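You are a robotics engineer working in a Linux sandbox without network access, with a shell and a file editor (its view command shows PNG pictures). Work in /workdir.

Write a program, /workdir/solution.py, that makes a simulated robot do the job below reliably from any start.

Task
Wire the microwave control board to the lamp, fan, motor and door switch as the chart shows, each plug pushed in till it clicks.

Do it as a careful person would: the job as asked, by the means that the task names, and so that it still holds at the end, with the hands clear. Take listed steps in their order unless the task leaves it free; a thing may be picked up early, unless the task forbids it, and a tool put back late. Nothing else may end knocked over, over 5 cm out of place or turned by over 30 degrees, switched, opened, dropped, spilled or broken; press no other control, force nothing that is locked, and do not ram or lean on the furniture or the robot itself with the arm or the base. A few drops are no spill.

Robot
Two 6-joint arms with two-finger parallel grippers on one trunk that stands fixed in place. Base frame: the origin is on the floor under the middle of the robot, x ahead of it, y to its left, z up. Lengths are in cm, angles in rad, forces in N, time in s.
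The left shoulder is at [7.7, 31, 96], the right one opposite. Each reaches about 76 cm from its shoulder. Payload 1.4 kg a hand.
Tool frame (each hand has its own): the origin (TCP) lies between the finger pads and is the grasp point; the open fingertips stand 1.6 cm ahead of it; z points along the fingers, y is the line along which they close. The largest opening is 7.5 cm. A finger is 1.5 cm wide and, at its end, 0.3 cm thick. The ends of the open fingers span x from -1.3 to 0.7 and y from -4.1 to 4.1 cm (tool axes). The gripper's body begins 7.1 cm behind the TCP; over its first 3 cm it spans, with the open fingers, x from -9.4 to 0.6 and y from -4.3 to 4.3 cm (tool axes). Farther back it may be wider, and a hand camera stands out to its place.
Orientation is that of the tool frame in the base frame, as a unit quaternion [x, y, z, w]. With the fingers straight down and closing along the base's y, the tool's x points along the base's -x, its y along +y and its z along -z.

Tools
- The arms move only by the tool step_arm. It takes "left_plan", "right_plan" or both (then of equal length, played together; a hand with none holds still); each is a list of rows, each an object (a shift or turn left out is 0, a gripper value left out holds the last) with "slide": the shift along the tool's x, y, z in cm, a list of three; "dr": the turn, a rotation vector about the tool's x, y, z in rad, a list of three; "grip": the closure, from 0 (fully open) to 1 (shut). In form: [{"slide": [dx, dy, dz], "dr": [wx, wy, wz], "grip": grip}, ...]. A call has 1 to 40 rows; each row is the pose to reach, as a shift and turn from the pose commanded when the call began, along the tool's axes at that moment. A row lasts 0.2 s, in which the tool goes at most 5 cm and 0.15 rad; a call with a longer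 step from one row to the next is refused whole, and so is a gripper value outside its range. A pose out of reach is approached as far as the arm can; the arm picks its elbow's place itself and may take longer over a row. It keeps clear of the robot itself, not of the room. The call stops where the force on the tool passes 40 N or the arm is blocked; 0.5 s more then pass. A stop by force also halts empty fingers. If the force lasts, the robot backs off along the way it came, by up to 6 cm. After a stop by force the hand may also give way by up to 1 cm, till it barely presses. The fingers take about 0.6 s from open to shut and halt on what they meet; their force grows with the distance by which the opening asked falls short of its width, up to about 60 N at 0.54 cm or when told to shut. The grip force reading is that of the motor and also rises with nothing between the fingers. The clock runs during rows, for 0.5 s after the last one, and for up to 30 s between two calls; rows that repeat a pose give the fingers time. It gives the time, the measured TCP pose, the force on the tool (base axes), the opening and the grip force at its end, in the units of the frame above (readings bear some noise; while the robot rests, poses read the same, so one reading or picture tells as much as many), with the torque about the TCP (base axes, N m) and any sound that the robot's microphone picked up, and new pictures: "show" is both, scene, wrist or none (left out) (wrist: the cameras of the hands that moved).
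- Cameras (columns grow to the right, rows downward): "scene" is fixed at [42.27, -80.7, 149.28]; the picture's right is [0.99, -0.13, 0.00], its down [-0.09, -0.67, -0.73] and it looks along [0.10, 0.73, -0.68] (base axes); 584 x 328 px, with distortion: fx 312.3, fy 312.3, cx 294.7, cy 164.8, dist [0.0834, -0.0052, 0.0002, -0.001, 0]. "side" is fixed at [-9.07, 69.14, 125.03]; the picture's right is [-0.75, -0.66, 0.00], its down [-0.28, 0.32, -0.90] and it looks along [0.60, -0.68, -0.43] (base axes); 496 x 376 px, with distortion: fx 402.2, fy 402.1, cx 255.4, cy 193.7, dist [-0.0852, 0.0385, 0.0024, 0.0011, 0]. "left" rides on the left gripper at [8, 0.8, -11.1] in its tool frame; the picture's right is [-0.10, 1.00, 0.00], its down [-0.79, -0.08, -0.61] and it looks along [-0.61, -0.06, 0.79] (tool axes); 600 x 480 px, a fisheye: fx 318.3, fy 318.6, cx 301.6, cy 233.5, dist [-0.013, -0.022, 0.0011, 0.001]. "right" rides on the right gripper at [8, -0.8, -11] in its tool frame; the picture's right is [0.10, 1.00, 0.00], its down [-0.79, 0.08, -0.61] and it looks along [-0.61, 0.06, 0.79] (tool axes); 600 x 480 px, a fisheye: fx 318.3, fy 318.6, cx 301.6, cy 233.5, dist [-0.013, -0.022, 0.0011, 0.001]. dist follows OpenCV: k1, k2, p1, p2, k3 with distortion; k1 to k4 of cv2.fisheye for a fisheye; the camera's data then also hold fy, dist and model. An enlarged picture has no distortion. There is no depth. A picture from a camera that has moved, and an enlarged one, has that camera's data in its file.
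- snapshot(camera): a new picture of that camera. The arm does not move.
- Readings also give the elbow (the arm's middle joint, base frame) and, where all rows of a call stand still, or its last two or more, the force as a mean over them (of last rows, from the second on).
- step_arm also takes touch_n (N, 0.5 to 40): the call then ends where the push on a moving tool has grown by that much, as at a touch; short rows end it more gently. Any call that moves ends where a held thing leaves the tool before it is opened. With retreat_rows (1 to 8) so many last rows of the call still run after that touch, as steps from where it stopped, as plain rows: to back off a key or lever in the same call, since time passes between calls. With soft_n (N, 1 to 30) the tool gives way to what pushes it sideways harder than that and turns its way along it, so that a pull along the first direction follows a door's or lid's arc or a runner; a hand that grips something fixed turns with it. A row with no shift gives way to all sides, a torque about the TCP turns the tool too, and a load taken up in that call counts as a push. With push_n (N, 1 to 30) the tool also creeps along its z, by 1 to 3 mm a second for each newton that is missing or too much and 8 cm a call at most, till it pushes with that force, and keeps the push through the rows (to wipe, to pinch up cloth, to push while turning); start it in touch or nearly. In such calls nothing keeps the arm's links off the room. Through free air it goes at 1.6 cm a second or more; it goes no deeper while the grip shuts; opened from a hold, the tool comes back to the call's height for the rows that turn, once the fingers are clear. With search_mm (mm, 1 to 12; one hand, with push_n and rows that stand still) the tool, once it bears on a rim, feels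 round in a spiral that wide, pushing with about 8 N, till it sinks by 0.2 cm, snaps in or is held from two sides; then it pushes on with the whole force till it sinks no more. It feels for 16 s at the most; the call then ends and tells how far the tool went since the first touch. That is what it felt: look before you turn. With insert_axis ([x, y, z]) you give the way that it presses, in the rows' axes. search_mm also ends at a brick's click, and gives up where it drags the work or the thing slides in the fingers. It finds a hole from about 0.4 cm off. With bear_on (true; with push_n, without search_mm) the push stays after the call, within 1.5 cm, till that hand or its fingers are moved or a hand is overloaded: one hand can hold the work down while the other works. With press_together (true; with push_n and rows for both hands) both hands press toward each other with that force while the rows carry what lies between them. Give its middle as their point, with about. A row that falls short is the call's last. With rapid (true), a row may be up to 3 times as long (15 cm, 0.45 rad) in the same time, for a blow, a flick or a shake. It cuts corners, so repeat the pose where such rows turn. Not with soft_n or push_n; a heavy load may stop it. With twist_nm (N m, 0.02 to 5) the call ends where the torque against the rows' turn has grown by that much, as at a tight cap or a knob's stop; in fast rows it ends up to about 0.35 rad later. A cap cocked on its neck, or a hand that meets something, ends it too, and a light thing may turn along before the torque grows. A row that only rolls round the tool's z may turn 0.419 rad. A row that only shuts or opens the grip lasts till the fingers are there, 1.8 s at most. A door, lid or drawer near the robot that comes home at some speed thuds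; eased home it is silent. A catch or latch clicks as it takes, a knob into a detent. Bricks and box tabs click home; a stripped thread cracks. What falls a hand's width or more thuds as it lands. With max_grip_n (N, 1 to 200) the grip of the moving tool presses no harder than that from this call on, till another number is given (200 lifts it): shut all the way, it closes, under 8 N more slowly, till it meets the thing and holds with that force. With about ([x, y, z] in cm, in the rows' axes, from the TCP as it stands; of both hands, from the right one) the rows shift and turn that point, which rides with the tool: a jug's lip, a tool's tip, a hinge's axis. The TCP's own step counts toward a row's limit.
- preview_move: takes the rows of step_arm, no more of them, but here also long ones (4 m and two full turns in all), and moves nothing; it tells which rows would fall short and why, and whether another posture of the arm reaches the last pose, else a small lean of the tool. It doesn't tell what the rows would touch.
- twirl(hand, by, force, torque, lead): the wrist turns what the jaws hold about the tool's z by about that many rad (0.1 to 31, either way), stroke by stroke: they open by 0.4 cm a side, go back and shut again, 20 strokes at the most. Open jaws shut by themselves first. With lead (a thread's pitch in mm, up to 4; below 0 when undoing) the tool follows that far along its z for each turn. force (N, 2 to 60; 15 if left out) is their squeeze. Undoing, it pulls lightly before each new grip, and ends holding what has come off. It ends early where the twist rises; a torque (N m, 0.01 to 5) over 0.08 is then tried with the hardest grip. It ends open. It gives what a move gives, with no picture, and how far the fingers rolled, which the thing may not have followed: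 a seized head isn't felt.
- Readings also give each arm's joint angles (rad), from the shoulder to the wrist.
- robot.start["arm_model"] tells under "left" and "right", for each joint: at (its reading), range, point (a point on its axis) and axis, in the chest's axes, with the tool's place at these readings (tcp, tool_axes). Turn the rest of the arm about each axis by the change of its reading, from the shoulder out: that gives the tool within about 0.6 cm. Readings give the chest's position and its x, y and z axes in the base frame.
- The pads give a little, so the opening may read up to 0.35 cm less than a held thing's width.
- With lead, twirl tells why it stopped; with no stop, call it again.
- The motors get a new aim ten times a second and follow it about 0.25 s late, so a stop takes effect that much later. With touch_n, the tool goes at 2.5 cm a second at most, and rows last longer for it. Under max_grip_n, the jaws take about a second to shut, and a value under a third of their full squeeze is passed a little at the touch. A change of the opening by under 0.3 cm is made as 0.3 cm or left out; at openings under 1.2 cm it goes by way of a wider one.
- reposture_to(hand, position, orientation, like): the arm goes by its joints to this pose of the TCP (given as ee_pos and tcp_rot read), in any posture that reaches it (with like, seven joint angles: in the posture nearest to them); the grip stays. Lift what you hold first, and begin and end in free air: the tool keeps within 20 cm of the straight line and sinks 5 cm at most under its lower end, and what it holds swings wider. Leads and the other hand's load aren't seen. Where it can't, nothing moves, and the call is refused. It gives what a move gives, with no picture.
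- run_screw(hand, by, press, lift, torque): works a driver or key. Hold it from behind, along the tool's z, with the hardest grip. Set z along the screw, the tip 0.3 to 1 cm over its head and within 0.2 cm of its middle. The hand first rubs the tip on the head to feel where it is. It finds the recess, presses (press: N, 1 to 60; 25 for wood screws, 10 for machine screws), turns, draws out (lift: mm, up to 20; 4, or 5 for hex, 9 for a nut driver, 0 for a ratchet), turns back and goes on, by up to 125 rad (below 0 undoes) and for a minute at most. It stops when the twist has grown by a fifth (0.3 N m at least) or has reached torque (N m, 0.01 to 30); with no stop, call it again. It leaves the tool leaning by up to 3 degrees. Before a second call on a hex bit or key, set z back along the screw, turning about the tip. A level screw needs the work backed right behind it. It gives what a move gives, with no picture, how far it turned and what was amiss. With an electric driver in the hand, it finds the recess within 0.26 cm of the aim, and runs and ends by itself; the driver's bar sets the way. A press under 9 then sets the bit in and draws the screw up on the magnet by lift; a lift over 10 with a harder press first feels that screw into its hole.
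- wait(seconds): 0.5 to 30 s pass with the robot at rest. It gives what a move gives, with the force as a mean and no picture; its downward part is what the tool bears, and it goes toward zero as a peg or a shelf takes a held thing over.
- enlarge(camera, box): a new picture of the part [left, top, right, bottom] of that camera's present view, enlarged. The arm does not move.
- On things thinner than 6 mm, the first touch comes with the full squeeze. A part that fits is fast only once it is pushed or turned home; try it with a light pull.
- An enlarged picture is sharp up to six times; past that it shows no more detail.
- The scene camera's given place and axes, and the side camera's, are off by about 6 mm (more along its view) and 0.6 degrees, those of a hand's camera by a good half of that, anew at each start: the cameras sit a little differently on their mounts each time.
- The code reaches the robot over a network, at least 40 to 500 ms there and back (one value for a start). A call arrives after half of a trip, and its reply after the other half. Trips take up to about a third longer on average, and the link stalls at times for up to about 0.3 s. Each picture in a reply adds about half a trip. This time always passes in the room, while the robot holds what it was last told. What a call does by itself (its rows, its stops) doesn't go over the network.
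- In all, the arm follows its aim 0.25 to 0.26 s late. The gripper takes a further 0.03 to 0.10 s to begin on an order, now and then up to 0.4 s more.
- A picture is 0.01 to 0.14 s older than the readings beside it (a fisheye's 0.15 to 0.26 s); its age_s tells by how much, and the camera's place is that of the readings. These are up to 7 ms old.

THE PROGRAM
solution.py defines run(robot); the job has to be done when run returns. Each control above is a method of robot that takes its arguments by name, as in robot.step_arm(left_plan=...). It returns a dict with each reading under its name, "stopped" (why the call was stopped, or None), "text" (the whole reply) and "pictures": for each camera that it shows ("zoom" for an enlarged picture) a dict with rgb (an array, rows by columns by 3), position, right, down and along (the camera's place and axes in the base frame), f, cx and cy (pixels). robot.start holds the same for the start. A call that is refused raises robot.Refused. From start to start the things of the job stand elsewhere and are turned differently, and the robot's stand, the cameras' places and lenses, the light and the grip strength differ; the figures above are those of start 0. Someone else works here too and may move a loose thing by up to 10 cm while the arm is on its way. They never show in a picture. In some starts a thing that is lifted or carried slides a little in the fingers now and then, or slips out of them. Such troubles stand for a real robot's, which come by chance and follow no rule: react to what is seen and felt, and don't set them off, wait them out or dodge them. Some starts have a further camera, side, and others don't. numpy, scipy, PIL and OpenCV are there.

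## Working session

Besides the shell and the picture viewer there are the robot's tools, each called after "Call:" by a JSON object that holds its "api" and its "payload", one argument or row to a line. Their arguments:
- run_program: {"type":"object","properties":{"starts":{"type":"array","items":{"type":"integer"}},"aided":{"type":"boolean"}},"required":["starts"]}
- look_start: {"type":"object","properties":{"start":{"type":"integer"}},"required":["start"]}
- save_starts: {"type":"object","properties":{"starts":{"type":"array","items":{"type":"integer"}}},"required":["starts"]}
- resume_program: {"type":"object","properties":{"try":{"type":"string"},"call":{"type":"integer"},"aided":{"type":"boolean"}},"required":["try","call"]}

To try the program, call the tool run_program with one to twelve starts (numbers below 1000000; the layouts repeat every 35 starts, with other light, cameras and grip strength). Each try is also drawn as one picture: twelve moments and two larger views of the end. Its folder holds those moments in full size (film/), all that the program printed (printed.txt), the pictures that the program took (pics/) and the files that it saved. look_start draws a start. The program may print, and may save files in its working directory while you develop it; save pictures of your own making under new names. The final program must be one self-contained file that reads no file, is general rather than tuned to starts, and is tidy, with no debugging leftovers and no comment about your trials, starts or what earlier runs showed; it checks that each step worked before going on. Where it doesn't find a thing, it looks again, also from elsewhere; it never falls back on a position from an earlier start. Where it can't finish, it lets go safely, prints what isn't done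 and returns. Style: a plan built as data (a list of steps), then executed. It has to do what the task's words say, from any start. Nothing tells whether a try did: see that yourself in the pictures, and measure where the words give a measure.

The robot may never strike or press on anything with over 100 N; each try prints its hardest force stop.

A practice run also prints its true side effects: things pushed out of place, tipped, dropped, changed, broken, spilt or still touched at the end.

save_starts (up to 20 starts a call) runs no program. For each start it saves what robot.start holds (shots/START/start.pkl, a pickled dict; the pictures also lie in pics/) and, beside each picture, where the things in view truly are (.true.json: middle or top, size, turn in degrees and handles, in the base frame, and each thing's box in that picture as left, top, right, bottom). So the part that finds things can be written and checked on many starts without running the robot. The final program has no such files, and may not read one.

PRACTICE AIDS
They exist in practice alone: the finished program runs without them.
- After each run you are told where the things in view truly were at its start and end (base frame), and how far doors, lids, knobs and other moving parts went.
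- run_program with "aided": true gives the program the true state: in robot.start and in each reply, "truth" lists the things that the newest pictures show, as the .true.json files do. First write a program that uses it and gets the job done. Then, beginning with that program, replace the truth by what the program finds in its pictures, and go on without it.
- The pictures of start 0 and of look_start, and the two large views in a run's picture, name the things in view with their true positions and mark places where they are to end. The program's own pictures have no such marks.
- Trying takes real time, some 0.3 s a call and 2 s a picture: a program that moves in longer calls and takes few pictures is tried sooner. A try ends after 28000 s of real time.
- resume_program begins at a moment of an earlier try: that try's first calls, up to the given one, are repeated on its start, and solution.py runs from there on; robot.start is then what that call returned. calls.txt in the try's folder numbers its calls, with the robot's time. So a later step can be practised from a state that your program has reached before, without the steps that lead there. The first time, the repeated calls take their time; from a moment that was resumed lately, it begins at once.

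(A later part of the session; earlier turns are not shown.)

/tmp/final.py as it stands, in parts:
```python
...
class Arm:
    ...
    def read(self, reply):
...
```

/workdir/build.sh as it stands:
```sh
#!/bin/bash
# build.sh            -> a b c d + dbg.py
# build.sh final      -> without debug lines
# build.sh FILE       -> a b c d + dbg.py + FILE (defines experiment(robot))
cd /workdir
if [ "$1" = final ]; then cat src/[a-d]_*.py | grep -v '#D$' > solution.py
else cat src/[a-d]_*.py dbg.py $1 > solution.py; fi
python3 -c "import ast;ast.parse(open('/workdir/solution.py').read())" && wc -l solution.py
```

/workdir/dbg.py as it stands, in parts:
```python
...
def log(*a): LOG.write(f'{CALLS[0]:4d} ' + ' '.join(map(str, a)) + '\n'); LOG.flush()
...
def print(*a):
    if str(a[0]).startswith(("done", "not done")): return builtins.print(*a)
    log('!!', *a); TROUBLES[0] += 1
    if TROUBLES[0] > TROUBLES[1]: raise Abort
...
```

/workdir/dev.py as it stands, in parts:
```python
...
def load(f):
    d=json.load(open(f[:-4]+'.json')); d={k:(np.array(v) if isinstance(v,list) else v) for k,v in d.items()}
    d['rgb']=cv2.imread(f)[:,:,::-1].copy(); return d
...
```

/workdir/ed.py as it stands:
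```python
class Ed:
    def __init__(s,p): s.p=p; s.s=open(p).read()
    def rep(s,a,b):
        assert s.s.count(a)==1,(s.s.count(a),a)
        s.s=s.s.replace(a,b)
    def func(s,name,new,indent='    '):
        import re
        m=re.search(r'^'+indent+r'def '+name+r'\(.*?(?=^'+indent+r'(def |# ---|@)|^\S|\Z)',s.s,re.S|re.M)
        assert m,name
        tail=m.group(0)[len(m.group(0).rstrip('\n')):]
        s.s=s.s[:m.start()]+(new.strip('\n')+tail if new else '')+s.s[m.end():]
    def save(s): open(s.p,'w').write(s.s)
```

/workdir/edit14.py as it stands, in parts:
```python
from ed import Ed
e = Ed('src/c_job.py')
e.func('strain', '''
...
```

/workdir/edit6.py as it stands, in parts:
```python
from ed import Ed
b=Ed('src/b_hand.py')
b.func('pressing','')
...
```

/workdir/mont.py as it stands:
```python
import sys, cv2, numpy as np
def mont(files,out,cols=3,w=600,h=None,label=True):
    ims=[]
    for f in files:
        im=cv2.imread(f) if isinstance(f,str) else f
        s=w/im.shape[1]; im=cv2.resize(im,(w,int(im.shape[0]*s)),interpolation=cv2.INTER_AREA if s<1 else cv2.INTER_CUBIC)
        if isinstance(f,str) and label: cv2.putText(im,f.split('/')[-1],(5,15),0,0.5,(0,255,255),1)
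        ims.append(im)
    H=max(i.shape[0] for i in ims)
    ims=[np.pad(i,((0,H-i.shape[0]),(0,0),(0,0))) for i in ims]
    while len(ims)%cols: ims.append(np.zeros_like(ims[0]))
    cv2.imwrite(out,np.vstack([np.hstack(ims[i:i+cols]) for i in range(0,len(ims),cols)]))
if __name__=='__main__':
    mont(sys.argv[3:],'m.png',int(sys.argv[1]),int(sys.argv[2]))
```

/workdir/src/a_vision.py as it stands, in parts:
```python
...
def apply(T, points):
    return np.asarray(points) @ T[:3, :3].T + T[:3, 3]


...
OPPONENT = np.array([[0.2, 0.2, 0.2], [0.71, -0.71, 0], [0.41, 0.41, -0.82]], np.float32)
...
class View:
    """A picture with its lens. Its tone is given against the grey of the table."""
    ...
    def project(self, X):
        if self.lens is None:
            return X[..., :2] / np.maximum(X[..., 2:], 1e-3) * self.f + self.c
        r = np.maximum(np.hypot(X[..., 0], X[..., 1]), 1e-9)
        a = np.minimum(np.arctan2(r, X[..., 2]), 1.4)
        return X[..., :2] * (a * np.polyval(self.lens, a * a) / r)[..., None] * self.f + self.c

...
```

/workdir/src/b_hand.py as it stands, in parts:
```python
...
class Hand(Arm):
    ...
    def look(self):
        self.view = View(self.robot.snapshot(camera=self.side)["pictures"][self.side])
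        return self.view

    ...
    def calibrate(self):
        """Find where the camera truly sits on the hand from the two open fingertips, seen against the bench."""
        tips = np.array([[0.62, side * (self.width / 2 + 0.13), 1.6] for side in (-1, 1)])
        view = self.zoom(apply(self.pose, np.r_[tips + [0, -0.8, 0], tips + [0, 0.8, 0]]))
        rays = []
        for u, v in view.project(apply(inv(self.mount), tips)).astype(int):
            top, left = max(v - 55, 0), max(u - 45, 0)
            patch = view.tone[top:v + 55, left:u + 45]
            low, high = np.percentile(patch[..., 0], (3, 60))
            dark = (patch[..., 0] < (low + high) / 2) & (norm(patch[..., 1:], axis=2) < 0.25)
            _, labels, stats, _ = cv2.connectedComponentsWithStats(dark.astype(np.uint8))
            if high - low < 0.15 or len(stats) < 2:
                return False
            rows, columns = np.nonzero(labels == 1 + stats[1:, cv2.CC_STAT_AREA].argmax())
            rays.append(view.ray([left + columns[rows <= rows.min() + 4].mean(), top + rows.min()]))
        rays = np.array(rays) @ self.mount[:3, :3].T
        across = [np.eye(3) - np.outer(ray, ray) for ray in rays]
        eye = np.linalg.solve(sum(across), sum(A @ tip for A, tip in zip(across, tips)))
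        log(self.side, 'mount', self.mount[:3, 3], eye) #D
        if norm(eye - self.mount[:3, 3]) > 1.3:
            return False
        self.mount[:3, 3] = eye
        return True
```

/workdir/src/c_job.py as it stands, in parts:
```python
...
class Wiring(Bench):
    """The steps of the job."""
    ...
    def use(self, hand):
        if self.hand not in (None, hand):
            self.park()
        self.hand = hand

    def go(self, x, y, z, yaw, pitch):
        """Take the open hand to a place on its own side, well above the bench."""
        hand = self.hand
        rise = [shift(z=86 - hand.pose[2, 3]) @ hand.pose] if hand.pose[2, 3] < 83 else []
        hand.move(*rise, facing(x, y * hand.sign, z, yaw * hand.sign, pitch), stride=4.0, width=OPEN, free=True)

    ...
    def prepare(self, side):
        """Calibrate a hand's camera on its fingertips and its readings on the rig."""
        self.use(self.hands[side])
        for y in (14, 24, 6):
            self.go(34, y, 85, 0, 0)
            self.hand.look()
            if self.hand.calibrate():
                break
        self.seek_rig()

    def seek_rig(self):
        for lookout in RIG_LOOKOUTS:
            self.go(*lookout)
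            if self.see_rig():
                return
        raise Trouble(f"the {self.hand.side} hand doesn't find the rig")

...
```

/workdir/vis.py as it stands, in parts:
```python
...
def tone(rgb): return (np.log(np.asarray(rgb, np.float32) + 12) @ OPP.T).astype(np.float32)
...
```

```bash
cd /workdir && cat off.py; cat > t_cal2.py <<'EOF'
exec(open('off.py').read())
from mont import mont
D=pickle.load(open('cal.pkl','rb'))
def mk(rgb,f,c,grey):
    v=View.__new__(View); v.rgb,v.f,v.c,v.lens=rgb,f,c,None
    v.tone=np.log(cv2.GaussianBlur(rgb.astype(np.float32),(0,0),0.7)+12)@OPPONENT.T-grey; v.size=np.array(rgb.shape[1::-1]); return v
rows=[];ims=[]
for run,k,side,mount,width,rgb,f,c,grey in D:
    view=mk(rgb,f,c,grey)
    # zoom's own axes are the camera's
    tips=np.array([[0.62,s*(width/2+0.13),1.6] for s in (-1,1)]); cs=[]
    for u,v in view.project(apply(inv(mount),tips)).astype(int):
        top,left=max(v-55,0),max(u-45,0); patch=view.tone[top:v+55,left:u+45]
        if patch.size==0: cs.append(-1); continue
        low,high=np.percentile(patch[...,0],(3,60)); cs.append(high-low)
        if 'start323' in run or 'start220' in run:
            im=rgb[:,:,::-1].copy(); cv2.rectangle(im,(left,top),(u+45,v+55),(0,255,255),1); cv2.putText(im,f'{run} {k} {high-low:.2f}',(5,22),0,0.7,(0,255,255),2); ims.append(im)
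    rows.append((min(cs),run,k,side,rgb.shape))
rows.sort(); 
for r in rows[:16]: print(r)
print(np.percentile([r[0] for r in rows],[5,10,25,50,75,100]))
mont(ims[::2][:4]+ims[8:16],'m.png',4,400)
EOF
python3 t_cal2.py
```

```text
# offline helpers
import pickle, json, glob, re, sys, os
src=''.join(open(f).read() for f in sorted(glob.glob('/workdir/src/[a-d]_*.py')))
exec('\n'.join(l for l in src.split('\n') if not l.endswith('#D')))
np.set_printoptions(suppress=True,precision=2,linewidth=200,legacy='1.25')
def show(T): return np.r_[T[:3,3],np.degrees(rotvec(T[:3,:3])).round(1)]
def flat(T): return np.r_[T[:2, 3], np.degrees(heading(T)).round(1)]
def rundir(r): return glob.glob(f'/workdir/runs/{r:03d}_*')[0] if isinstance(r,int) else r
def pic(r,n,grey=None):
    files=sorted([f for f in glob.glob(f'{rundir(r)}/pics/*.png') if not os.path.basename(f).startswith('000')],key=lambda f:int(os.path.basename(f).split('_')[0]))
    keys=sorted(shots(r)); hands=[f for f in files if '_scene' not in f and not ('_zoom' in f and norm(np.subtract(json.load(open(f[:-4]+'.json'))['position'],json.load(open(rundir(r)+'/pics/000_scene.json'))['position']))<1)]
    f=hands[keys.index(n)+len(hands)-len(keys)]
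    d=json.load(open(f[:-4]+'.json')); d['rgb']=cv2.imread(f)[:,:,::-1].copy()
    return View(d,grey)
import functools
@functools.cache
def shots(r): return pickle.load(open(rundir(r)+'/shots.pkl','rb'))
def bench(r,n,S=None):
    s=(S or shots(r))[n]; j=Wiring.__new__(Wiring); h=Hand.__new__(Hand)
    h.side=s['side']; h.sign=1 if s['side']=='left' else -1; h.mount=s['mount']; h.width=s['width']; h.tilt=np.zeros(3); h.rise=0.; h.points=np.array([[7.7,31*h.sign,96]]); h.reading=s['camera']@inv(s['mount'])
    j.hand=h; j.rig=s['rig']; j.held=s['held']; j.filled=s.get('filled',s.get('seated')); j.colour=s['colour']
    v=pic(r,n); 
    if v.lens is None: v=pic(r,n,s['grey'])
    h.view=v
    return j,v
def draw(view,items,hidden=None):
    im=view.rgb[:,:,::-1].copy()
    for k,(model,T) in enumerate(items):
        for u in view.project(apply(T,model.outline(T,hidden if k==0 else None,view)[0])):
            cv2.circle(im,tuple(np.round(u).astype(int)),1,(255,0,255) if k==0 else (255,255,0),-1)
    return im
(-1, '036_start153', 120, 'right', (600, 600, 3))
(-1, '036_start156', 121, 'left', (600, 600, 3))
(-1, '036_start159', 73, 'right', (600, 600, 3))
(-1, '037_start175', 91, 'left', (600, 600, 3))
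(-1, '037_start183', 74, 'right', (600, 600, 3))
(-1, '037_start183', 112, 'right', (600, 600, 3))
(-1, '037_start184', 95, 'left', (600, 600, 3))
(-1, '037_start186', 88, 'right', (600, 600, 3))
(-1, '037_start192', 82, 'right', (600, 600, 3))
(-1, '037_start192', 117, 'right', (600, 600, 3))
(-1, '038_start193', 57, 'right', (600, 600, 3))
(-1, '038_start195', 57, 'right', (600, 600, 3))
(-1, '038_start195', 106, 'right', (600, 600, 3))
(-1, '038_start205', 77, 'right', (600, 600, 3))
(-1, '039_start213', 93, 'right', (600, 600, 3))
(-1, '039_start220', 125, 'right', (600, 600, 3))
[-1.   -1.    0.49  0.53  0.56  0.63]
```

View /workdir/m.png

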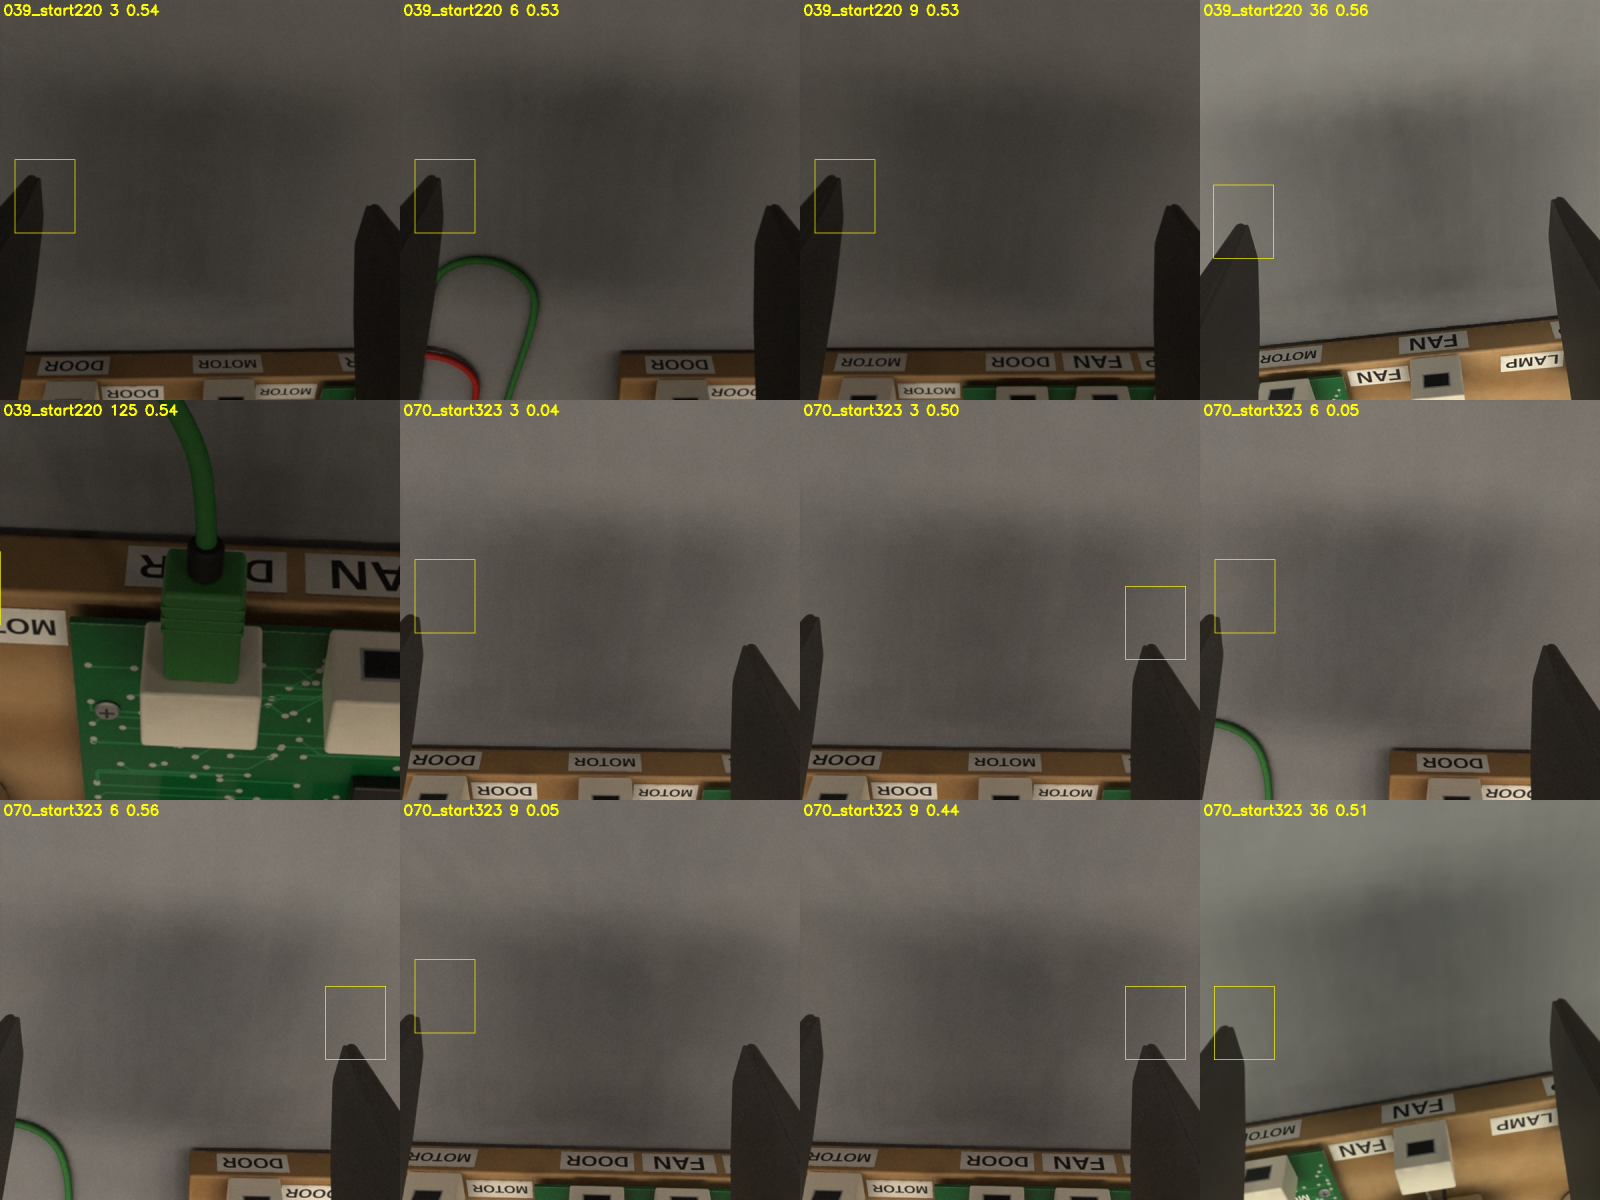

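```bash
cd /workdir && python3 - <<'EOF'
from ed import Ed
e=Ed('src/b_hand.py')
e.rep('''tips + [0, -0.8, 0], tips + [0, 0.8, 0]''','''tips + [0, -1.9, 0], tips + [0, 1.9, 0]''')
e.rep('''            top, left = max(v - 55, 0), max(u - 45, 0)
            patch = view.tone[top:v + 55, left:u + 45]
            low, high = np.percentile(patch[..., 0], (3, 60))''','''            top, left = max(v - 90, 0), max(u - 90, 0)
            patch = view.tone[top:v + 100, left:u + 90]
            low, high = np.percentile(patch[..., 0], (0.7, 65))''')
e.rep('''rows <= rows.min() + 4''','''rows <= rows.min() + 3''')
e.rep('''        if norm(eye - self.mount[:3, 3]) > 1.3:
            return False''','''        stray = max(norm(A @ (tip - eye)) for A, tip in zip(across, tips))
        log('  stray', round(stray, 3)) #D
        if norm(eye - self.mount[:3, 3]) > 2.5 or stray > 0.2:
            return False''')
e.save()
e=Ed('src/c_job.py')
e.rep('''            if self.hand.calibrate():
                break
        self.seek_rig()''','''            if self.hand.calibrate():
                break
        else:
            print(f"the {side} fingertips weren't seen; that camera's place is taken as given")
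        self.seek_rig()''')
e.save()
EOF
cat > exp.py <<'EOF'
def experiment(robot):
    job = Wiring(robot); out = []
    for side in ('right', 'left'):
        job.use(job.hands[side]); given = job.hand.mount.copy()
        for y in (14, 24):
            job.hand.mount = given.copy()
            job.go(34, y, 85, 0, 0); job.hand.look(); job.hand.calibrate()
EOF
python3 names.py | tail -2; ./build.sh exp.py
```

```text
attrs undefined set()
long lines [] lines 1729
1857 solution.py
```

Call:
{"api": "run_program", "payload": {
  "starts": [323,220,318,339,316,324],
  "aided": true
}}

```text
start 323: the program ran to its end; ended at 15 s after 13 calls; force stops 0; side effects: none; picture: runs/071_start323/film.png
truly, at the start (base frame, cm): yellow harness lead middle [38.7, 30.0, 74.2]; yellow harness plug middle [48.8, 33.7, 74.6], turned -83.0 degrees; yellow harness plug middle [49.4, 28.9, 74.6], turned -83.0 degrees; blue harness lead middle [49.1, 46.8, 74.2]; blue harness plug middle [59.5, 44.4, 74.6], turned -116.0 degrees; blue harness plug middle [57.4, 40.0, 74.6], turned -116.0 degrees; red harness lead middle [44.7, -42.7, 74.2]; red harness plug middle [52.9, -35.7, 74.6], turned -63.0 degrees; red harness plug middle [55.1, -40.0, 74.6], turned -63.0 degrees; green harness lead middle [52.1, -31.9, 74.2]; green harness plug middle [62.1, -29.1, 74.6], turned -80.0 degrees; green harness plug middle [63.0, -33.9, 74.6], turned -80.0 degrees; test rig middle [50.8, 0.6, 77.6], turned -88.0 degrees; wiring chart middle [71.2, -2.5, 87.3], turned -91.0 degrees
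truly, at the end (base frame, cm): yellow harness lead middle [38.7, 30.0, 74.2]; yellow harness plug middle [48.8, 33.7, 74.6], turned -83.0 degrees; yellow harness plug middle [49.4, 28.9, 74.6], turned -83.0 degrees; blue harness lead middle [49.1, 46.8, 74.2]; blue harness plug middle [59.5, 44.4, 74.6], turned -116.0 degrees; blue harness plug middle [57.4, 40.0, 74.6], turned -116.0 degrees; red harness lead middle [44.7, -42.7, 74.2]; red harness plug middle [52.9, -35.7, 74.6], turned -63.0 degrees; red harness plug middle [55.1, -40.0, 74.6], turned -63.0 degrees; green harness lead middle [52.1, -31.9, 74.2]; green harness plug middle [62.1, -29.1, 74.6], turned -80.0 degrees; green harness plug middle [63.0, -33.9, 74.6], turned -80.0 degrees; test rig middle [50.8, 0.6, 77.6], turned -88.0 degrees; wiring chart middle [71.2, -2.5, 87.3], turned -91.0 degrees
in 0 calls 13 troubles 0

start 220: the program ran to its end; ended at 16 s after 13 calls; force stops 0; side effects: none; picture: runs/071_start220/film.png
truly, at the start (base frame, cm): yellow harness lead middle [50.6, 32.4, 74.2]; yellow harness plug middle [61.3, 33.6, 74.6], turned -97.0 degrees; yellow harness plug middle [60.8, 28.8, 74.6], turned -97.0 degrees; blue harness lead middle [39.1, 40.2, 74.2]; blue harness plug middle [47.9, 46.4, 74.6], turned -68.0 degrees; blue harness plug middle [49.7, 41.9, 74.6], turned -68.0 degrees; red harness lead middle [56.0, -32.0, 74.3]; red harness plug middle [67.1, -31.6, 74.6], turned -113.0 degrees; red harness plug middle [65.2, -36.1, 74.6], turned -113.0 degrees; green harness lead middle [50.0, -29.3, 74.2]; green harness plug middle [60.8, -29.0, 74.6], turned -102.0 degrees; green harness plug middle [59.8, -33.7, 74.6], turned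 -102.0 degrees
truly, at the end (base frame, cm): yellow harness lead middle [50.6, 32.4, 74.2]; yellow harness plug middle [61.3, 33.6, 74.6], turned -97.0 degrees; yellow harness plug middle [60.8, 28.8, 74.6], turned -97.0 degrees; blue harness lead middle [39.1, 40.2, 74.2]; blue harness plug middle [47.9, 46.4, 74.6], turned -68.0 degrees; blue harness plug middle [49.7, 41.9, 74.6], turned -68.0 degrees; red harness lead middle [56.0, -32.0, 74.3]; red harness plug middle [67.1, -31.6, 74.6], turned -113.0 degrees; red harness plug middle [65.2, -36.1, 74.6], turned -113.0 degrees; green harness lead middle [50.0, -29.3, 74.2]; green harness plug middle [60.8, -29.0, 74.6], turned -102.0 degrees; green harness plug middle [59.8, -33.7, 74.6], turned -102.0 degrees; test rig middle [52.6, 2.3, 77.6], turned -87.0 degrees
in 0 calls 13 troubles 0

start 318: the program ran to its end; ended at 13 s after 13 calls; force stops 0; side effects: none; picture: runs/071_start318/film.png
truly, at the start (base frame, cm): yellow harness lead middle [49.2, 40.0, 74.2]; yellow harness plug middle [59.7, 37.3, 74.6], turned -117.0 degrees; yellow harness plug middle [57.5, 33.1, 74.6], turned -117.0 degrees; blue harness lead middle [55.0, 35.5, 74.4]; blue harness plug middle [65.2, 36.9, 74.6], turned -93.0 degrees; blue harness plug middle [65.0, 32.1, 74.6], turned -93.0 degrees; red harness lead middle [33.5, -26.2, 74.2]; red harness plug middle [43.9, -23.6, 74.6], turned -89.0 degrees; red harness plug middle [44.0, -28.4, 74.6], turned -89.0 degrees; green harness lead middle [44.5, -27.3, 74.3]; green harness plug middle [55.5, -28.7, 74.6], turned -122.0 degrees; green harness plug middle [52.9, -32.8, 74.6], turned -122.0 degrees; test rig middle [51.6, 3.7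, 77.6], turned -89.0 degrees; wiring chart middle [72.3, -0.7, 87.3], turned -89.0 degrees
truly, at the end (base frame, cm): yellow harness lead middle [49.2, 40.0, 74.2]; yellow harness plug middle [59.7, 37.3, 74.6], turned -117.0 degrees; yellow harness plug middle [57.5, 33.1, 74.6], turned -117.0 degrees; blue harness lead middle [55.0, 35.5, 74.4]; blue harness plug middle [65.2, 36.9, 74.6], turned -93.0 degrees; blue harness plug middle [65.0, 32.1, 74.6], turned -93.0 degrees; red harness lead middle [33.5, -26.2, 74.2]; red harness plug middle [43.9, -23.6, 74.6], turned -89.0 degrees; red harness plug middle [44.0, -28.4, 74.6], turned -89.0 degrees; green harness lead middle [44.5, -27.3, 74.3]; green harness plug middle [55.5, -28.7, 74.6], turned -122.0 degrees; green harness plug middle [52.9, -32.8, 74.6], turned -122.0 degrees; test rig middle [51.6, 3.7, 77.6], turned -89.0 degrees; wiring chart middle [72.3, -0.7, 87.3], turned -89.0 degrees
in 0 calls 13 troubles 0

start 339: the program ran to its end; ended at 17 s after 13 calls; force stops 0; side effects: none; picture: runs/071_start339/film.png
truly, at the start (base frame, cm): yellow harness lead middle [39.9, 34.2, 74.3]; yellow harness plug middle [50.5, 34.5, 74.7], turned -103.0 degrees; yellow harness plug middle [50.1, 30.7, 74.6], turned -97.0 degrees; blue harness lead middle [47.5, 40.9, 74.4]; blue harness plug middle [55.1, 48.7, 74.6], turned -57.0 degrees; blue harness plug middle [57.4, 44.5, 74.6], turned -58.0 degrees; red harness lead middle [37.7, -32.3, 74.2]; red harness plug middle [48.3, -33.4, 74.6], turned -109.0 degrees; red harness plug middle [46.8, -38.0, 74.6], turned -109.0 degrees; green harness lead middle [43.7, -30.0, 74.4]; green harness plug middle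 [53.3, -26.7, 74.6], turned -73.0 degrees; green harness plug middle [54.7, -31.3, 74.6], turned -73.0 degrees; test rig middle [50.3, 2.4, 77.6], turned -90.0 degrees; wiring chart middle [70.1, 4.7, 87.3], turned -89.0 degrees
truly, at the end (base frame, cm): yellow harness lead middle [39.9, 34.2, 74.3]; yellow harness plug middle [50.5, 34.5, 74.7], turned -103.0 degrees; yellow harness plug middle [50.1, 30.7, 74.6], turned -97.0 degrees; blue harness lead middle [47.5, 40.9, 74.4]; blue harness plug middle [55.1, 48.7, 74.6], turned -57.0 degrees; blue harness plug middle [57.4, 44.5, 74.6], turned -58.0 degrees; red harness lead middle [37.7, -32.3, 74.2]; red harness plug middle [48.3, -33.4, 74.6], turned -109.0 degrees; red harness plug middle [46.8, -38.0, 74.6], turned -109.0 degrees; green harness lead middle [43.7, -30.0, 74.4]; green harness plug middle [53.3, -26.7, 74.6], turned -73.0 degrees; green harness plug middle [54.7, -31.3, 74.6], turned -73.0 degrees; test rig middle [50.3, 2.4, 77.6], turned -90.0 degrees; wiring chart middle [70.1, 4.7, 87.3], turned -89.0 degrees
in 0 calls 13 troubles 0

start 316: the program ran to its end; ended at 15 s after 13 calls; force stops 0; side effects: none; picture: runs/071_start316/film.png
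truly, at the start (base frame, cm): yellow harness lead middle [55.6, 23.2, 74.2]; yellow harness plug middle [66.4, 23.0, 74.6], turned -104.0 degrees; yellow harness plug middle [65.2, 18.3, 74.6], turned -104.0 degrees; blue harness lead middle [52.6, 37.8, 74.2]; blue harness plug middle [62.3, 33.2, 74.6], turned -128.0 degrees; blue harness plug middle [59.3, 29.4, 74.6], turned -128.0 degrees; red harness lead middle [44.6, -52.0, 74.2]; red harness plug middle [51.8, -44.0, 74.6], turned -55.0 degrees; red harness plug middle [54.6, -47.9, 74.6], turned -55.0 degrees; green harness lead middle [51.7, -35.2, 74.2]; green harness plug middle [62.5, -35.5, 74.6], turned -105.0 degrees; green harness plug middle [61.3, -40.2, 74.6], turned -105.0 degrees
truly, at the end (base frame, cm): yellow harness lead middle [55.6, 23.2, 74.2]; yellow harness plug middle [66.4, 23.0, 74.6], turned -104.0 degrees; yellow harness plug middle [65.2, 18.3, 74.6], turned -104.0 degrees; blue harness lead middle [52.6, 37.8, 74.2]; blue harness plug middle [62.3, 33.2, 74.6], turned -128.0 degrees; blue harness plug middle [59.3, 29.4, 74.6], turned -128.0 degrees; red harness lead middle [44.6, -52.0, 74.2]; red harness plug middle [51.8, -44.0, 74.6], turned -55.0 degrees; red harness plug middle [54.6, -47.9, 74.6], turned -55.0 degrees; green harness lead middle [51.7, -35.2, 74.2]; green harness plug middle [62.5, -35.5, 74.6], turned -105.0 degrees; green harness plug middle [61.3, -40.2, 74.6], turned -105.0 degrees; test rig middle [55.3, -8.6, 77.6], turned -99.0 degrees
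in 0 calls 13 troubles 0

start 324: the program ran to its end; ended at 14 s after 13 calls; force stops 0; side effects: none; picture: runs/071_start324/film.png
truly, at the start (base frame, cm): yellow harness lead middle [40.5, 20.6, 74.2]; yellow harness plug middle [50.5, 24.6, 74.6], turned -81.0 degrees; yellow harness plug middle [51.2, 19.8, 74.6], turned -81.0 degrees; blue harness lead middle [41.3, 32.9, 74.2]; blue harness plug middle [51.1, 37.3, 74.6], turned -79.0 degrees; blue harness plug middle [52.1, 32.6, 74.6], turned -79.0 degrees; red harness lead middle [42.6, -46.4, 74.2]; red harness plug middle [53.0, -49.2, 74.6], turned -118.0 degrees; red harness plug middle [50.8, -53.5, 74.6], turned -118.0 degrees; green harness lead middle [49.2, -40.8, 74.2]; green harness plug middle [60.0, -40.3, 74.6], turned -100.0 degrees; green harness plug middle [59.1, -45.0, 74.6], turned -100.0 degrees; test rig middle [51.8, -8.0, 77.6], turned -99.0 degrees
truly, at the end (base frame, cm): yellow harness lead middle [40.5, 20.6, 74.2]; yellow harness plug middle [50.5, 24.6, 74.6], turned -81.0 degrees; yellow harness plug middle [51.2, 19.8, 74.6], turned -81.0 degrees; blue harness lead middle [41.3, 32.9, 74.2]; blue harness plug middle [51.1, 37.3, 74.6], turned -79.0 degrees; blue harness plug middle [52.1, 32.6, 74.6], turned -79.0 degrees; red harness lead middle [42.6, -46.4, 74.2]; red harness plug middle [53.0, -49.2, 74.6], turned -118.0 degrees; red harness plug middle [50.8, -53.5, 74.6], turned -118.0 degrees; green harness lead middle [49.2, -40.8, 74.2]; green harness plug middle [60.0, -40.3, 74.6], turned -100.0 degrees; green harness plug middle [59.1, -45.0, 74.6], turned -100.0 degrees; test rig middle [51.8, -8.0, 77.6], turned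 -99.0 degrees
in 0 calls 13 troubles 0
```

```bash
cd /workdir && for d in runs/071_*; do n=${d##*start}; echo "== $n"; grep -E "mount|stray" $d/log.txt | tr '\n' ' ' | sed 's/  */ /g' | fold -w 250; echo; grep -h mount runs/0[3-6]*_start$n/log.txt runs/070_start$n/log.txt 2>/dev/null | head -4 | tr '\n' ' '| sed 's/  */ /g'; echo; done
```

```text
== 220
 3 right mount [ 8.07 -0.91 -11.11] [ 7.05 -0.85 -10.21] 3 stray 0.002 6 right mount [ 8.07 -0.91 -11.11] [ 7.04 -0.85 -10.2 ] 6 stray 0.002 10 left mount [ 8.04 0.66 -11.11] [ 7.93 0.62 -10.82] 10 stray 0.004 13 left mount [ 8.04 0.66 -11.11] [ 7.94
 0.62 -10.83] 13 stray 0.003 
 3 right mount [ 8.07 -0.91 -11.11] [ 7.03 -0.85 -10.2 ] 6 right mount [ 8.07 -0.91 -11.11] [ 7.03 -0.85 -10.19] 9 right mount [ 8.07 -0.91 -11.11] [ 7.03 -0.85 -10.2 ] 36 left mount [ 8.04 0.66 -11.11] [ 7.92 0.62 -10.82] 
== 316
 3 right mount [ 8.1 -0.73 -11.12] [ 7.72 -0.5 -10.54] 3 stray 0.005 6 right mount [ 8.1 -0.73 -11.12] [ 7.72 -0.5 -10.54] 6 stray 0.005 10 left mount [ 8.17 0.89 -11.06] [ 7.89 0.5 -11.23] 10 stray 0.024 13 left mount [ 8.17 0.89 -11.06] [ 7.86 0.49
 -11.21] 13 stray 0.014 
 3 right mount [ 8.1 -0.73 -11.12] [ 7.72 -0.5 -10.53] 11 left mount [ 8.17 0.89 -11.06] [ 7.87 0.5 -11.22] 
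== 318
 3 right mount [ 7.99 -0.86 -11.09] [ 7.71 -0.69 -10.73] 3 stray 0.007 6 right mount [ 7.99 -0.86 -11.09] [ 7.71 -0.69 -10.73] 6 stray 0.007 10 left mount [ 7.96 0.73 -11.11] [ 8.12 0.65 -11.02] 10 stray 0.008 13 left mount [ 7.96 0.73 -11.11] [ 8.12
 0.65 -11.02] 13 stray 0.008 
 3 right mount [ 7.99 -0.86 -11.09] [ 7.7 -0.68 -10.72] 26 left mount [ 7.96 0.73 -11.11] [ 8.13 0.65 -11.04] 
== 323
 3 right mount [ 7.94 -0.78 -11.13] [ 7.73 -0.3 -9.79] 3 stray 0.014 6 right mount [ 7.94 -0.78 -11.13] [ 7.73 -0.3 -9.79] 6 stray 0.014 10 left mount [ 7.94 0.86 -11.1 ] [ 7.42 0.95 -10.09] 10 stray 0.019 13 left mount [ 7.94 0.86 -11.1 ] [ 7.42 0.9
5 -10.09] 13 stray 0.019 
 36 left mount [ 7.94 0.86 -11.1 ] [ 7.42 0.95 -10.09] 
== 324
 3 right mount [ 8.08 -0.87 -11.06] [ 8.08 -1.06 -10.95] 3 stray 0.003 6 right mount [ 8.08 -0.87 -11.06] [ 8.08 -1.06 -10.95] 6 stray 0.003 10 left mount [ 8.07 0.72 -11.08] [ 8.24 1.15 -11.16] 10 stray 0.005 13 left mount [ 8.07 0.72 -11.08] [ 8.22
 1.16 -11.12] 13 stray 0.006 
 3 right mount [ 8.08 -0.87 -11.06] [ 8.08 -1.06 -10.95] 11 left mount [ 8.07 0.72 -11.08] [ 8.24 1.15 -11.17] 
== 339
 3 right mount [ 8.09 -0.84 -11.1 ] [ 7.42 -0.92 -10.51] 3 stray 0.007 6 right mount [ 8.09 -0.84 -11.1 ] [ 6.49 -0.39 -9.24] 6 stray 0.2 10 left mount [ 8.05 0.71 -11.12] [ 8.1 0.96 -10.97] 10 stray 0.024 13 left mount [ 8.05 0.71 -11.12] [ 8.1 0.96
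 -10.97] 13 stray 0.024 
 3 right mount [ 8.09 -0.84 -11.1 ] [ 7.42 -0.91 -10.52] 28 left mount [ 8.05 0.71 -11.12] [ 8.09 0.95 -10.97] 
```

```bash
cd /workdir && ls && cat build.sh && wc -l src/*.py && grep -n "def calibrate" -A 90 src/b_hand.py
```

```text
armx.py
ba0.py
ba1.py
ba2.py
build.sh
cal.pkl
cal1.py
cross.py
dbg.py
dev.py
dev2.py
e1.py
e2.py
e26.py
e3.py
e30.py
e31.py
e32.py
e33.py
e34.py
e35.py
e4.py
e5.py
e6.py
e7.py
e8.py
e9.py
ecommon.py
ed.py
edit1.py
edit10.py
edit10b.py
edit11.py
edit12.py
edit13.py
edit14.py
edit2.py
edit3.py
edit4.py
edit5.py
edit6.py
edit7.py
edit8.py
edit9.py
exp.py
exp2.py
exp_over.py
exp_roll.py
fits.pkl
ins.sh
kin.py
lay.py
lg.sh
m.png
m1.png
m2.png
maps.py
mm.py
mont.py
names.py
off.py
offb.py
old
ov.py
pics
pin.py
pv.py
rch.py
reach.py
rigs.pkl
rigs.py
rigs2.py
runs
saga.sh
second.pkl
shots
solution.py
src
st1.py
start0
t1.py
t10.py
t11.py
t12.py
t13.py
t14.py
t15.py
t16.py
t17.py
t18.py
t19.py
t2.py
t20.py
t21.py
t22.py
t23.py
t24.py
t25.py
t26.py
t27.py
t3.py
t4.py
t5.py
t6.py
t7.py
t8.py
t9.py
t_body.py
t_cal.py
t_cal2.py
t_cant.py
t_ent.py
t_mount.py
tip_006_start13_left.png
tip_006_start13_right.png
tip_006_start1_left.png
tip_006_start1_right.png
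variant.json
vis.py
x1.py
x2.py
x_common.py
#!/bin/bash
# build.sh            -> a b c d + dbg.py
# build.sh final      -> without debug lines
# build.sh FILE       -> a b c d + dbg.py + FILE (defines experiment(robot))
cd /workdir
if [ "$1" = final ]; then cat src/[a-d]_*.py | grep -v '#D$' > solution.py
else cat src/[a-d]_*.py dbg.py $1 > solution.py; fi
python3 -c "import ast;ast.parse(open('/workdir/solution.py').read())" && wc -l solution.py
  466 src/a_vision.py
  266 src/b_hand.py
 1003 src/c_job.py
   39 src/d_plan.py
 1774 total
242:    def calibrate(self):
243-        """Find where the camera truly sits on the hand from the two open fingertips, seen against the bench."""
244-        tips = np.array([[0.62, side * (self.width / 2 + 0.13), 1.6] for side in (-1, 1)])
245-        view = self.zoom(apply(self.pose, np.r_[tips + [0, -1.9, 0], tips + [0, 1.9, 0]]))
246-        rays = []
247-        for u, v in view.project(apply(inv(self.mount), tips)).astype(int):
248-            top, left = max(v - 90, 0), max(u - 90, 0)
249-            patch = view.tone[top:v + 100, left:u + 90]
250-            low, high = np.percentile(patch[..., 0], (0.7, 65))
251-            dark = (patch[..., 0] < (low + high) / 2) & (norm(patch[..., 1:], axis=2) < 0.25)
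252-            _, labels, stats, _ = cv2.connectedComponentsWithStats(dark.astype(np.uint8))
253-            if high - low < 0.15 or len(stats) < 2:
254-                return False
255-            rows, columns = np.nonzero(labels == 1 + stats[1:, cv2.CC_STAT_AREA].argmax())
256-            rays.append(view.ray([left + columns[rows <= rows.min() + 3].mean(), top + rows.min()]))
257-        rays = np.array(rays) @ self.mount[:3, :3].T
258-        across = [np.eye(3) - np.outer(ray, ray) for ray in rays]
259-        eye = np.linalg.solve(sum(across), sum(A @ tip for A, tip in zip(across, tips)))
260-        log(self.side, 'mount', self.mount[:3, 3], eye) #D
261-        stray = max(norm(A @ (tip - eye)) for A, tip in zip(across, tips))
262-        log('  stray', round(stray, 3)) #D
263-        if norm(eye - self.mount[:3, 3]) > 2.5 or stray > 0.2:
264-            return False
265-        self.mount[:3, 3] = eye
266-        return True
```

```bash
cd /workdir && ls runs | tail -30 && ls runs/071_start339 runs/071_start339/pics && cat runs/071_start339/printed.txt | head -40; cat exp.py; cat t_cal2.py
```

```text
067_start325
067_start328
067_start329
067_start330
067_start334
067_start338
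067_start339
067_start340
067_start341
067_start343
068_start321
069_start321
070_start315
070_start316
070_start317
070_start318
070_start320
070_start322
070_start323
070_start324
070_start326
070_start327
070_start331
070_start356
071_start220
071_start316
071_start318
071_start323
071_start324
071_start339
runs/071_start339:
calls.txt
film
film.png
log.txt
pics
printed.txt
shots.pkl
solution.py

runs/071_start339/pics:
000_left.json
000_left.png
000_right.json
000_right.png
000_scene.json
000_scene.png
000_side.json
000_side.png
002_right.json
002_right.png
003_zoom.json
003_zoom.png
006_right.json
006_right.png
007_zoom.json
007_zoom.png
011_left.json
011_left.png
012_zoom.json
012_zoom.png
014_left.json
014_left.png
015_zoom.json
015_zoom.png
in 0 calls 13 troubles 0
def experiment(robot):
    job = Wiring(robot); out = []
    for side in ('right', 'left'):
        job.use(job.hands[side]); given = job.hand.mount.copy()
        for y in (14, 24):
            job.hand.mount = given.copy()
            job.go(34, y, 85, 0, 0); job.hand.look(); job.hand.calibrate()
exec(open('off.py').read())
from mont import mont
D=pickle.load(open('cal.pkl','rb'))
def mk(rgb,f,c,grey):
    v=View.__new__(View); v.rgb,v.f,v.c,v.lens=rgb,f,c,None
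    v.tone=np.log(cv2.GaussianBlur(rgb.astype(np.float32),(0,0),0.7)+12)@OPPONENT.T-grey; v.size=np.array(rgb.shape[1::-1]); return v
rows=[];ims=[]
for run,k,side,mount,width,rgb,f,c,grey in D:
    view=mk(rgb,f,c,grey)
    # zoom's own axes are the camera's
    tips=np.array([[0.62,s*(width/2+0.13),1.6] for s in (-1,1)]); cs=[]
    for u,v in view.project(apply(inv(mount),tips)).astype(int):
        top,left=max(v-55,0),max(u-45,0); patch=view.tone[top:v+55,left:u+45]
        if patch.size==0: cs.append(-1); continue
        low,high=np.percentile(patch[...,0],(3,60)); cs.append(high-low)
        if 'start323' in run or 'start220' in run:
            im=rgb[:,:,::-1].copy(); cv2.rectangle(im,(left,top),(u+45,v+55),(0,255,255),1); cv2.putText(im,f'{run} {k} {high-low:.2f}',(5,22),0,0.7,(0,255,255),2); ims.append(im)
    rows.append((min(cs),run,k,side,rgb.shape))
rows.sort(); 
for r in rows[:16]: print(r)
print(np.percentile([r[0] for r in rows],[5,10,25,50,75,100]))
mont(ims[::2][:4]+ims[8:16],'m.png',4,400)
```

```bash
cd /workdir && cat runs/071_*/log.txt | grep -v '^ *$' | head -70; python3 mont.py 2 500 runs/071_start339/pics/003_zoom.png runs/071_start339/pics/007_zoom.png runs/071_start339/pics/012_zoom.png runs/071_start339/pics/015_zoom.png
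```

```text
   3 right mount [  8.07  -0.91 -11.11] [  7.05  -0.85 -10.21]
   3   stray 0.002
   6 right mount [  8.07  -0.91 -11.11] [  7.04  -0.85 -10.2 ]
   6   stray 0.002
  10 left mount [  8.04   0.66 -11.11] [  7.93   0.62 -10.82]
  10   stray 0.004
  13 left mount [  8.04   0.66 -11.11] [  7.94   0.62 -10.83]
  13   stray 0.003
  13 END {} 16 cpu 1 03:02:45
   3 right mount [  8.1   -0.73 -11.12] [  7.72  -0.5  -10.54]
   3   stray 0.005
   6 right mount [  8.1   -0.73 -11.12] [  7.72  -0.5  -10.54]
   6   stray 0.005
  10 left mount [  8.17   0.89 -11.06] [  7.89   0.5  -11.23]
  10   stray 0.024
  13 left mount [  8.17   0.89 -11.06] [  7.86   0.49 -11.21]
  13   stray 0.014
  13 END {} 14 cpu 1 03:02:29
   3 right mount [  7.99  -0.86 -11.09] [  7.71  -0.69 -10.73]
   3   stray 0.007
   6 right mount [  7.99  -0.86 -11.09] [  7.71  -0.69 -10.73]
   6   stray 0.007
  10 left mount [  7.96   0.73 -11.11] [  8.12   0.65 -11.02]
  10   stray 0.008
  13 left mount [  7.96   0.73 -11.11] [  8.12   0.65 -11.02]
  13   stray 0.008
  13 END {} 13 cpu 1 03:02:27
   3 right mount [  7.94  -0.78 -11.13] [ 7.73 -0.3  -9.79]
   3   stray 0.014
   6 right mount [  7.94  -0.78 -11.13] [ 7.73 -0.3  -9.79]
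   6   stray 0.014
  10 left mount [  7.94   0.86 -11.1 ] [  7.42   0.95 -10.09]
  10   stray 0.019
  13 left mount [  7.94   0.86 -11.1 ] [  7.42   0.95 -10.09]
  13   stray 0.019
  13 END {} 14 cpu 1 03:02:45
   3 right mount [  8.08  -0.87 -11.06] [  8.08  -1.06 -10.95]
   3   stray 0.003
   6 right mount [  8.08  -0.87 -11.06] [  8.08  -1.06 -10.95]
   6   stray 0.003
  10 left mount [  8.07   0.72 -11.08] [  8.24   1.15 -11.16]
  10   stray 0.005
  13 left mount [  8.07   0.72 -11.08] [  8.22   1.16 -11.12]
  13   stray 0.006
  13 END {} 13 cpu 1 03:02:27
   3 right mount [  8.09  -0.84 -11.1 ] [  7.42  -0.92 -10.51]
   3   stray 0.007
   6 right mount [  8.09  -0.84 -11.1 ] [ 6.49 -0.39 -9.24]
   6   stray 0.2
  10 left mount [  8.05   0.71 -11.12] [  8.1    0.96 -10.97]
  10   stray 0.024
  13 left mount [  8.05   0.71 -11.12] [  8.1    0.96 -10.97]
  13   stray 0.024
  13 END {} 16 cpu 1 03:02:28
```

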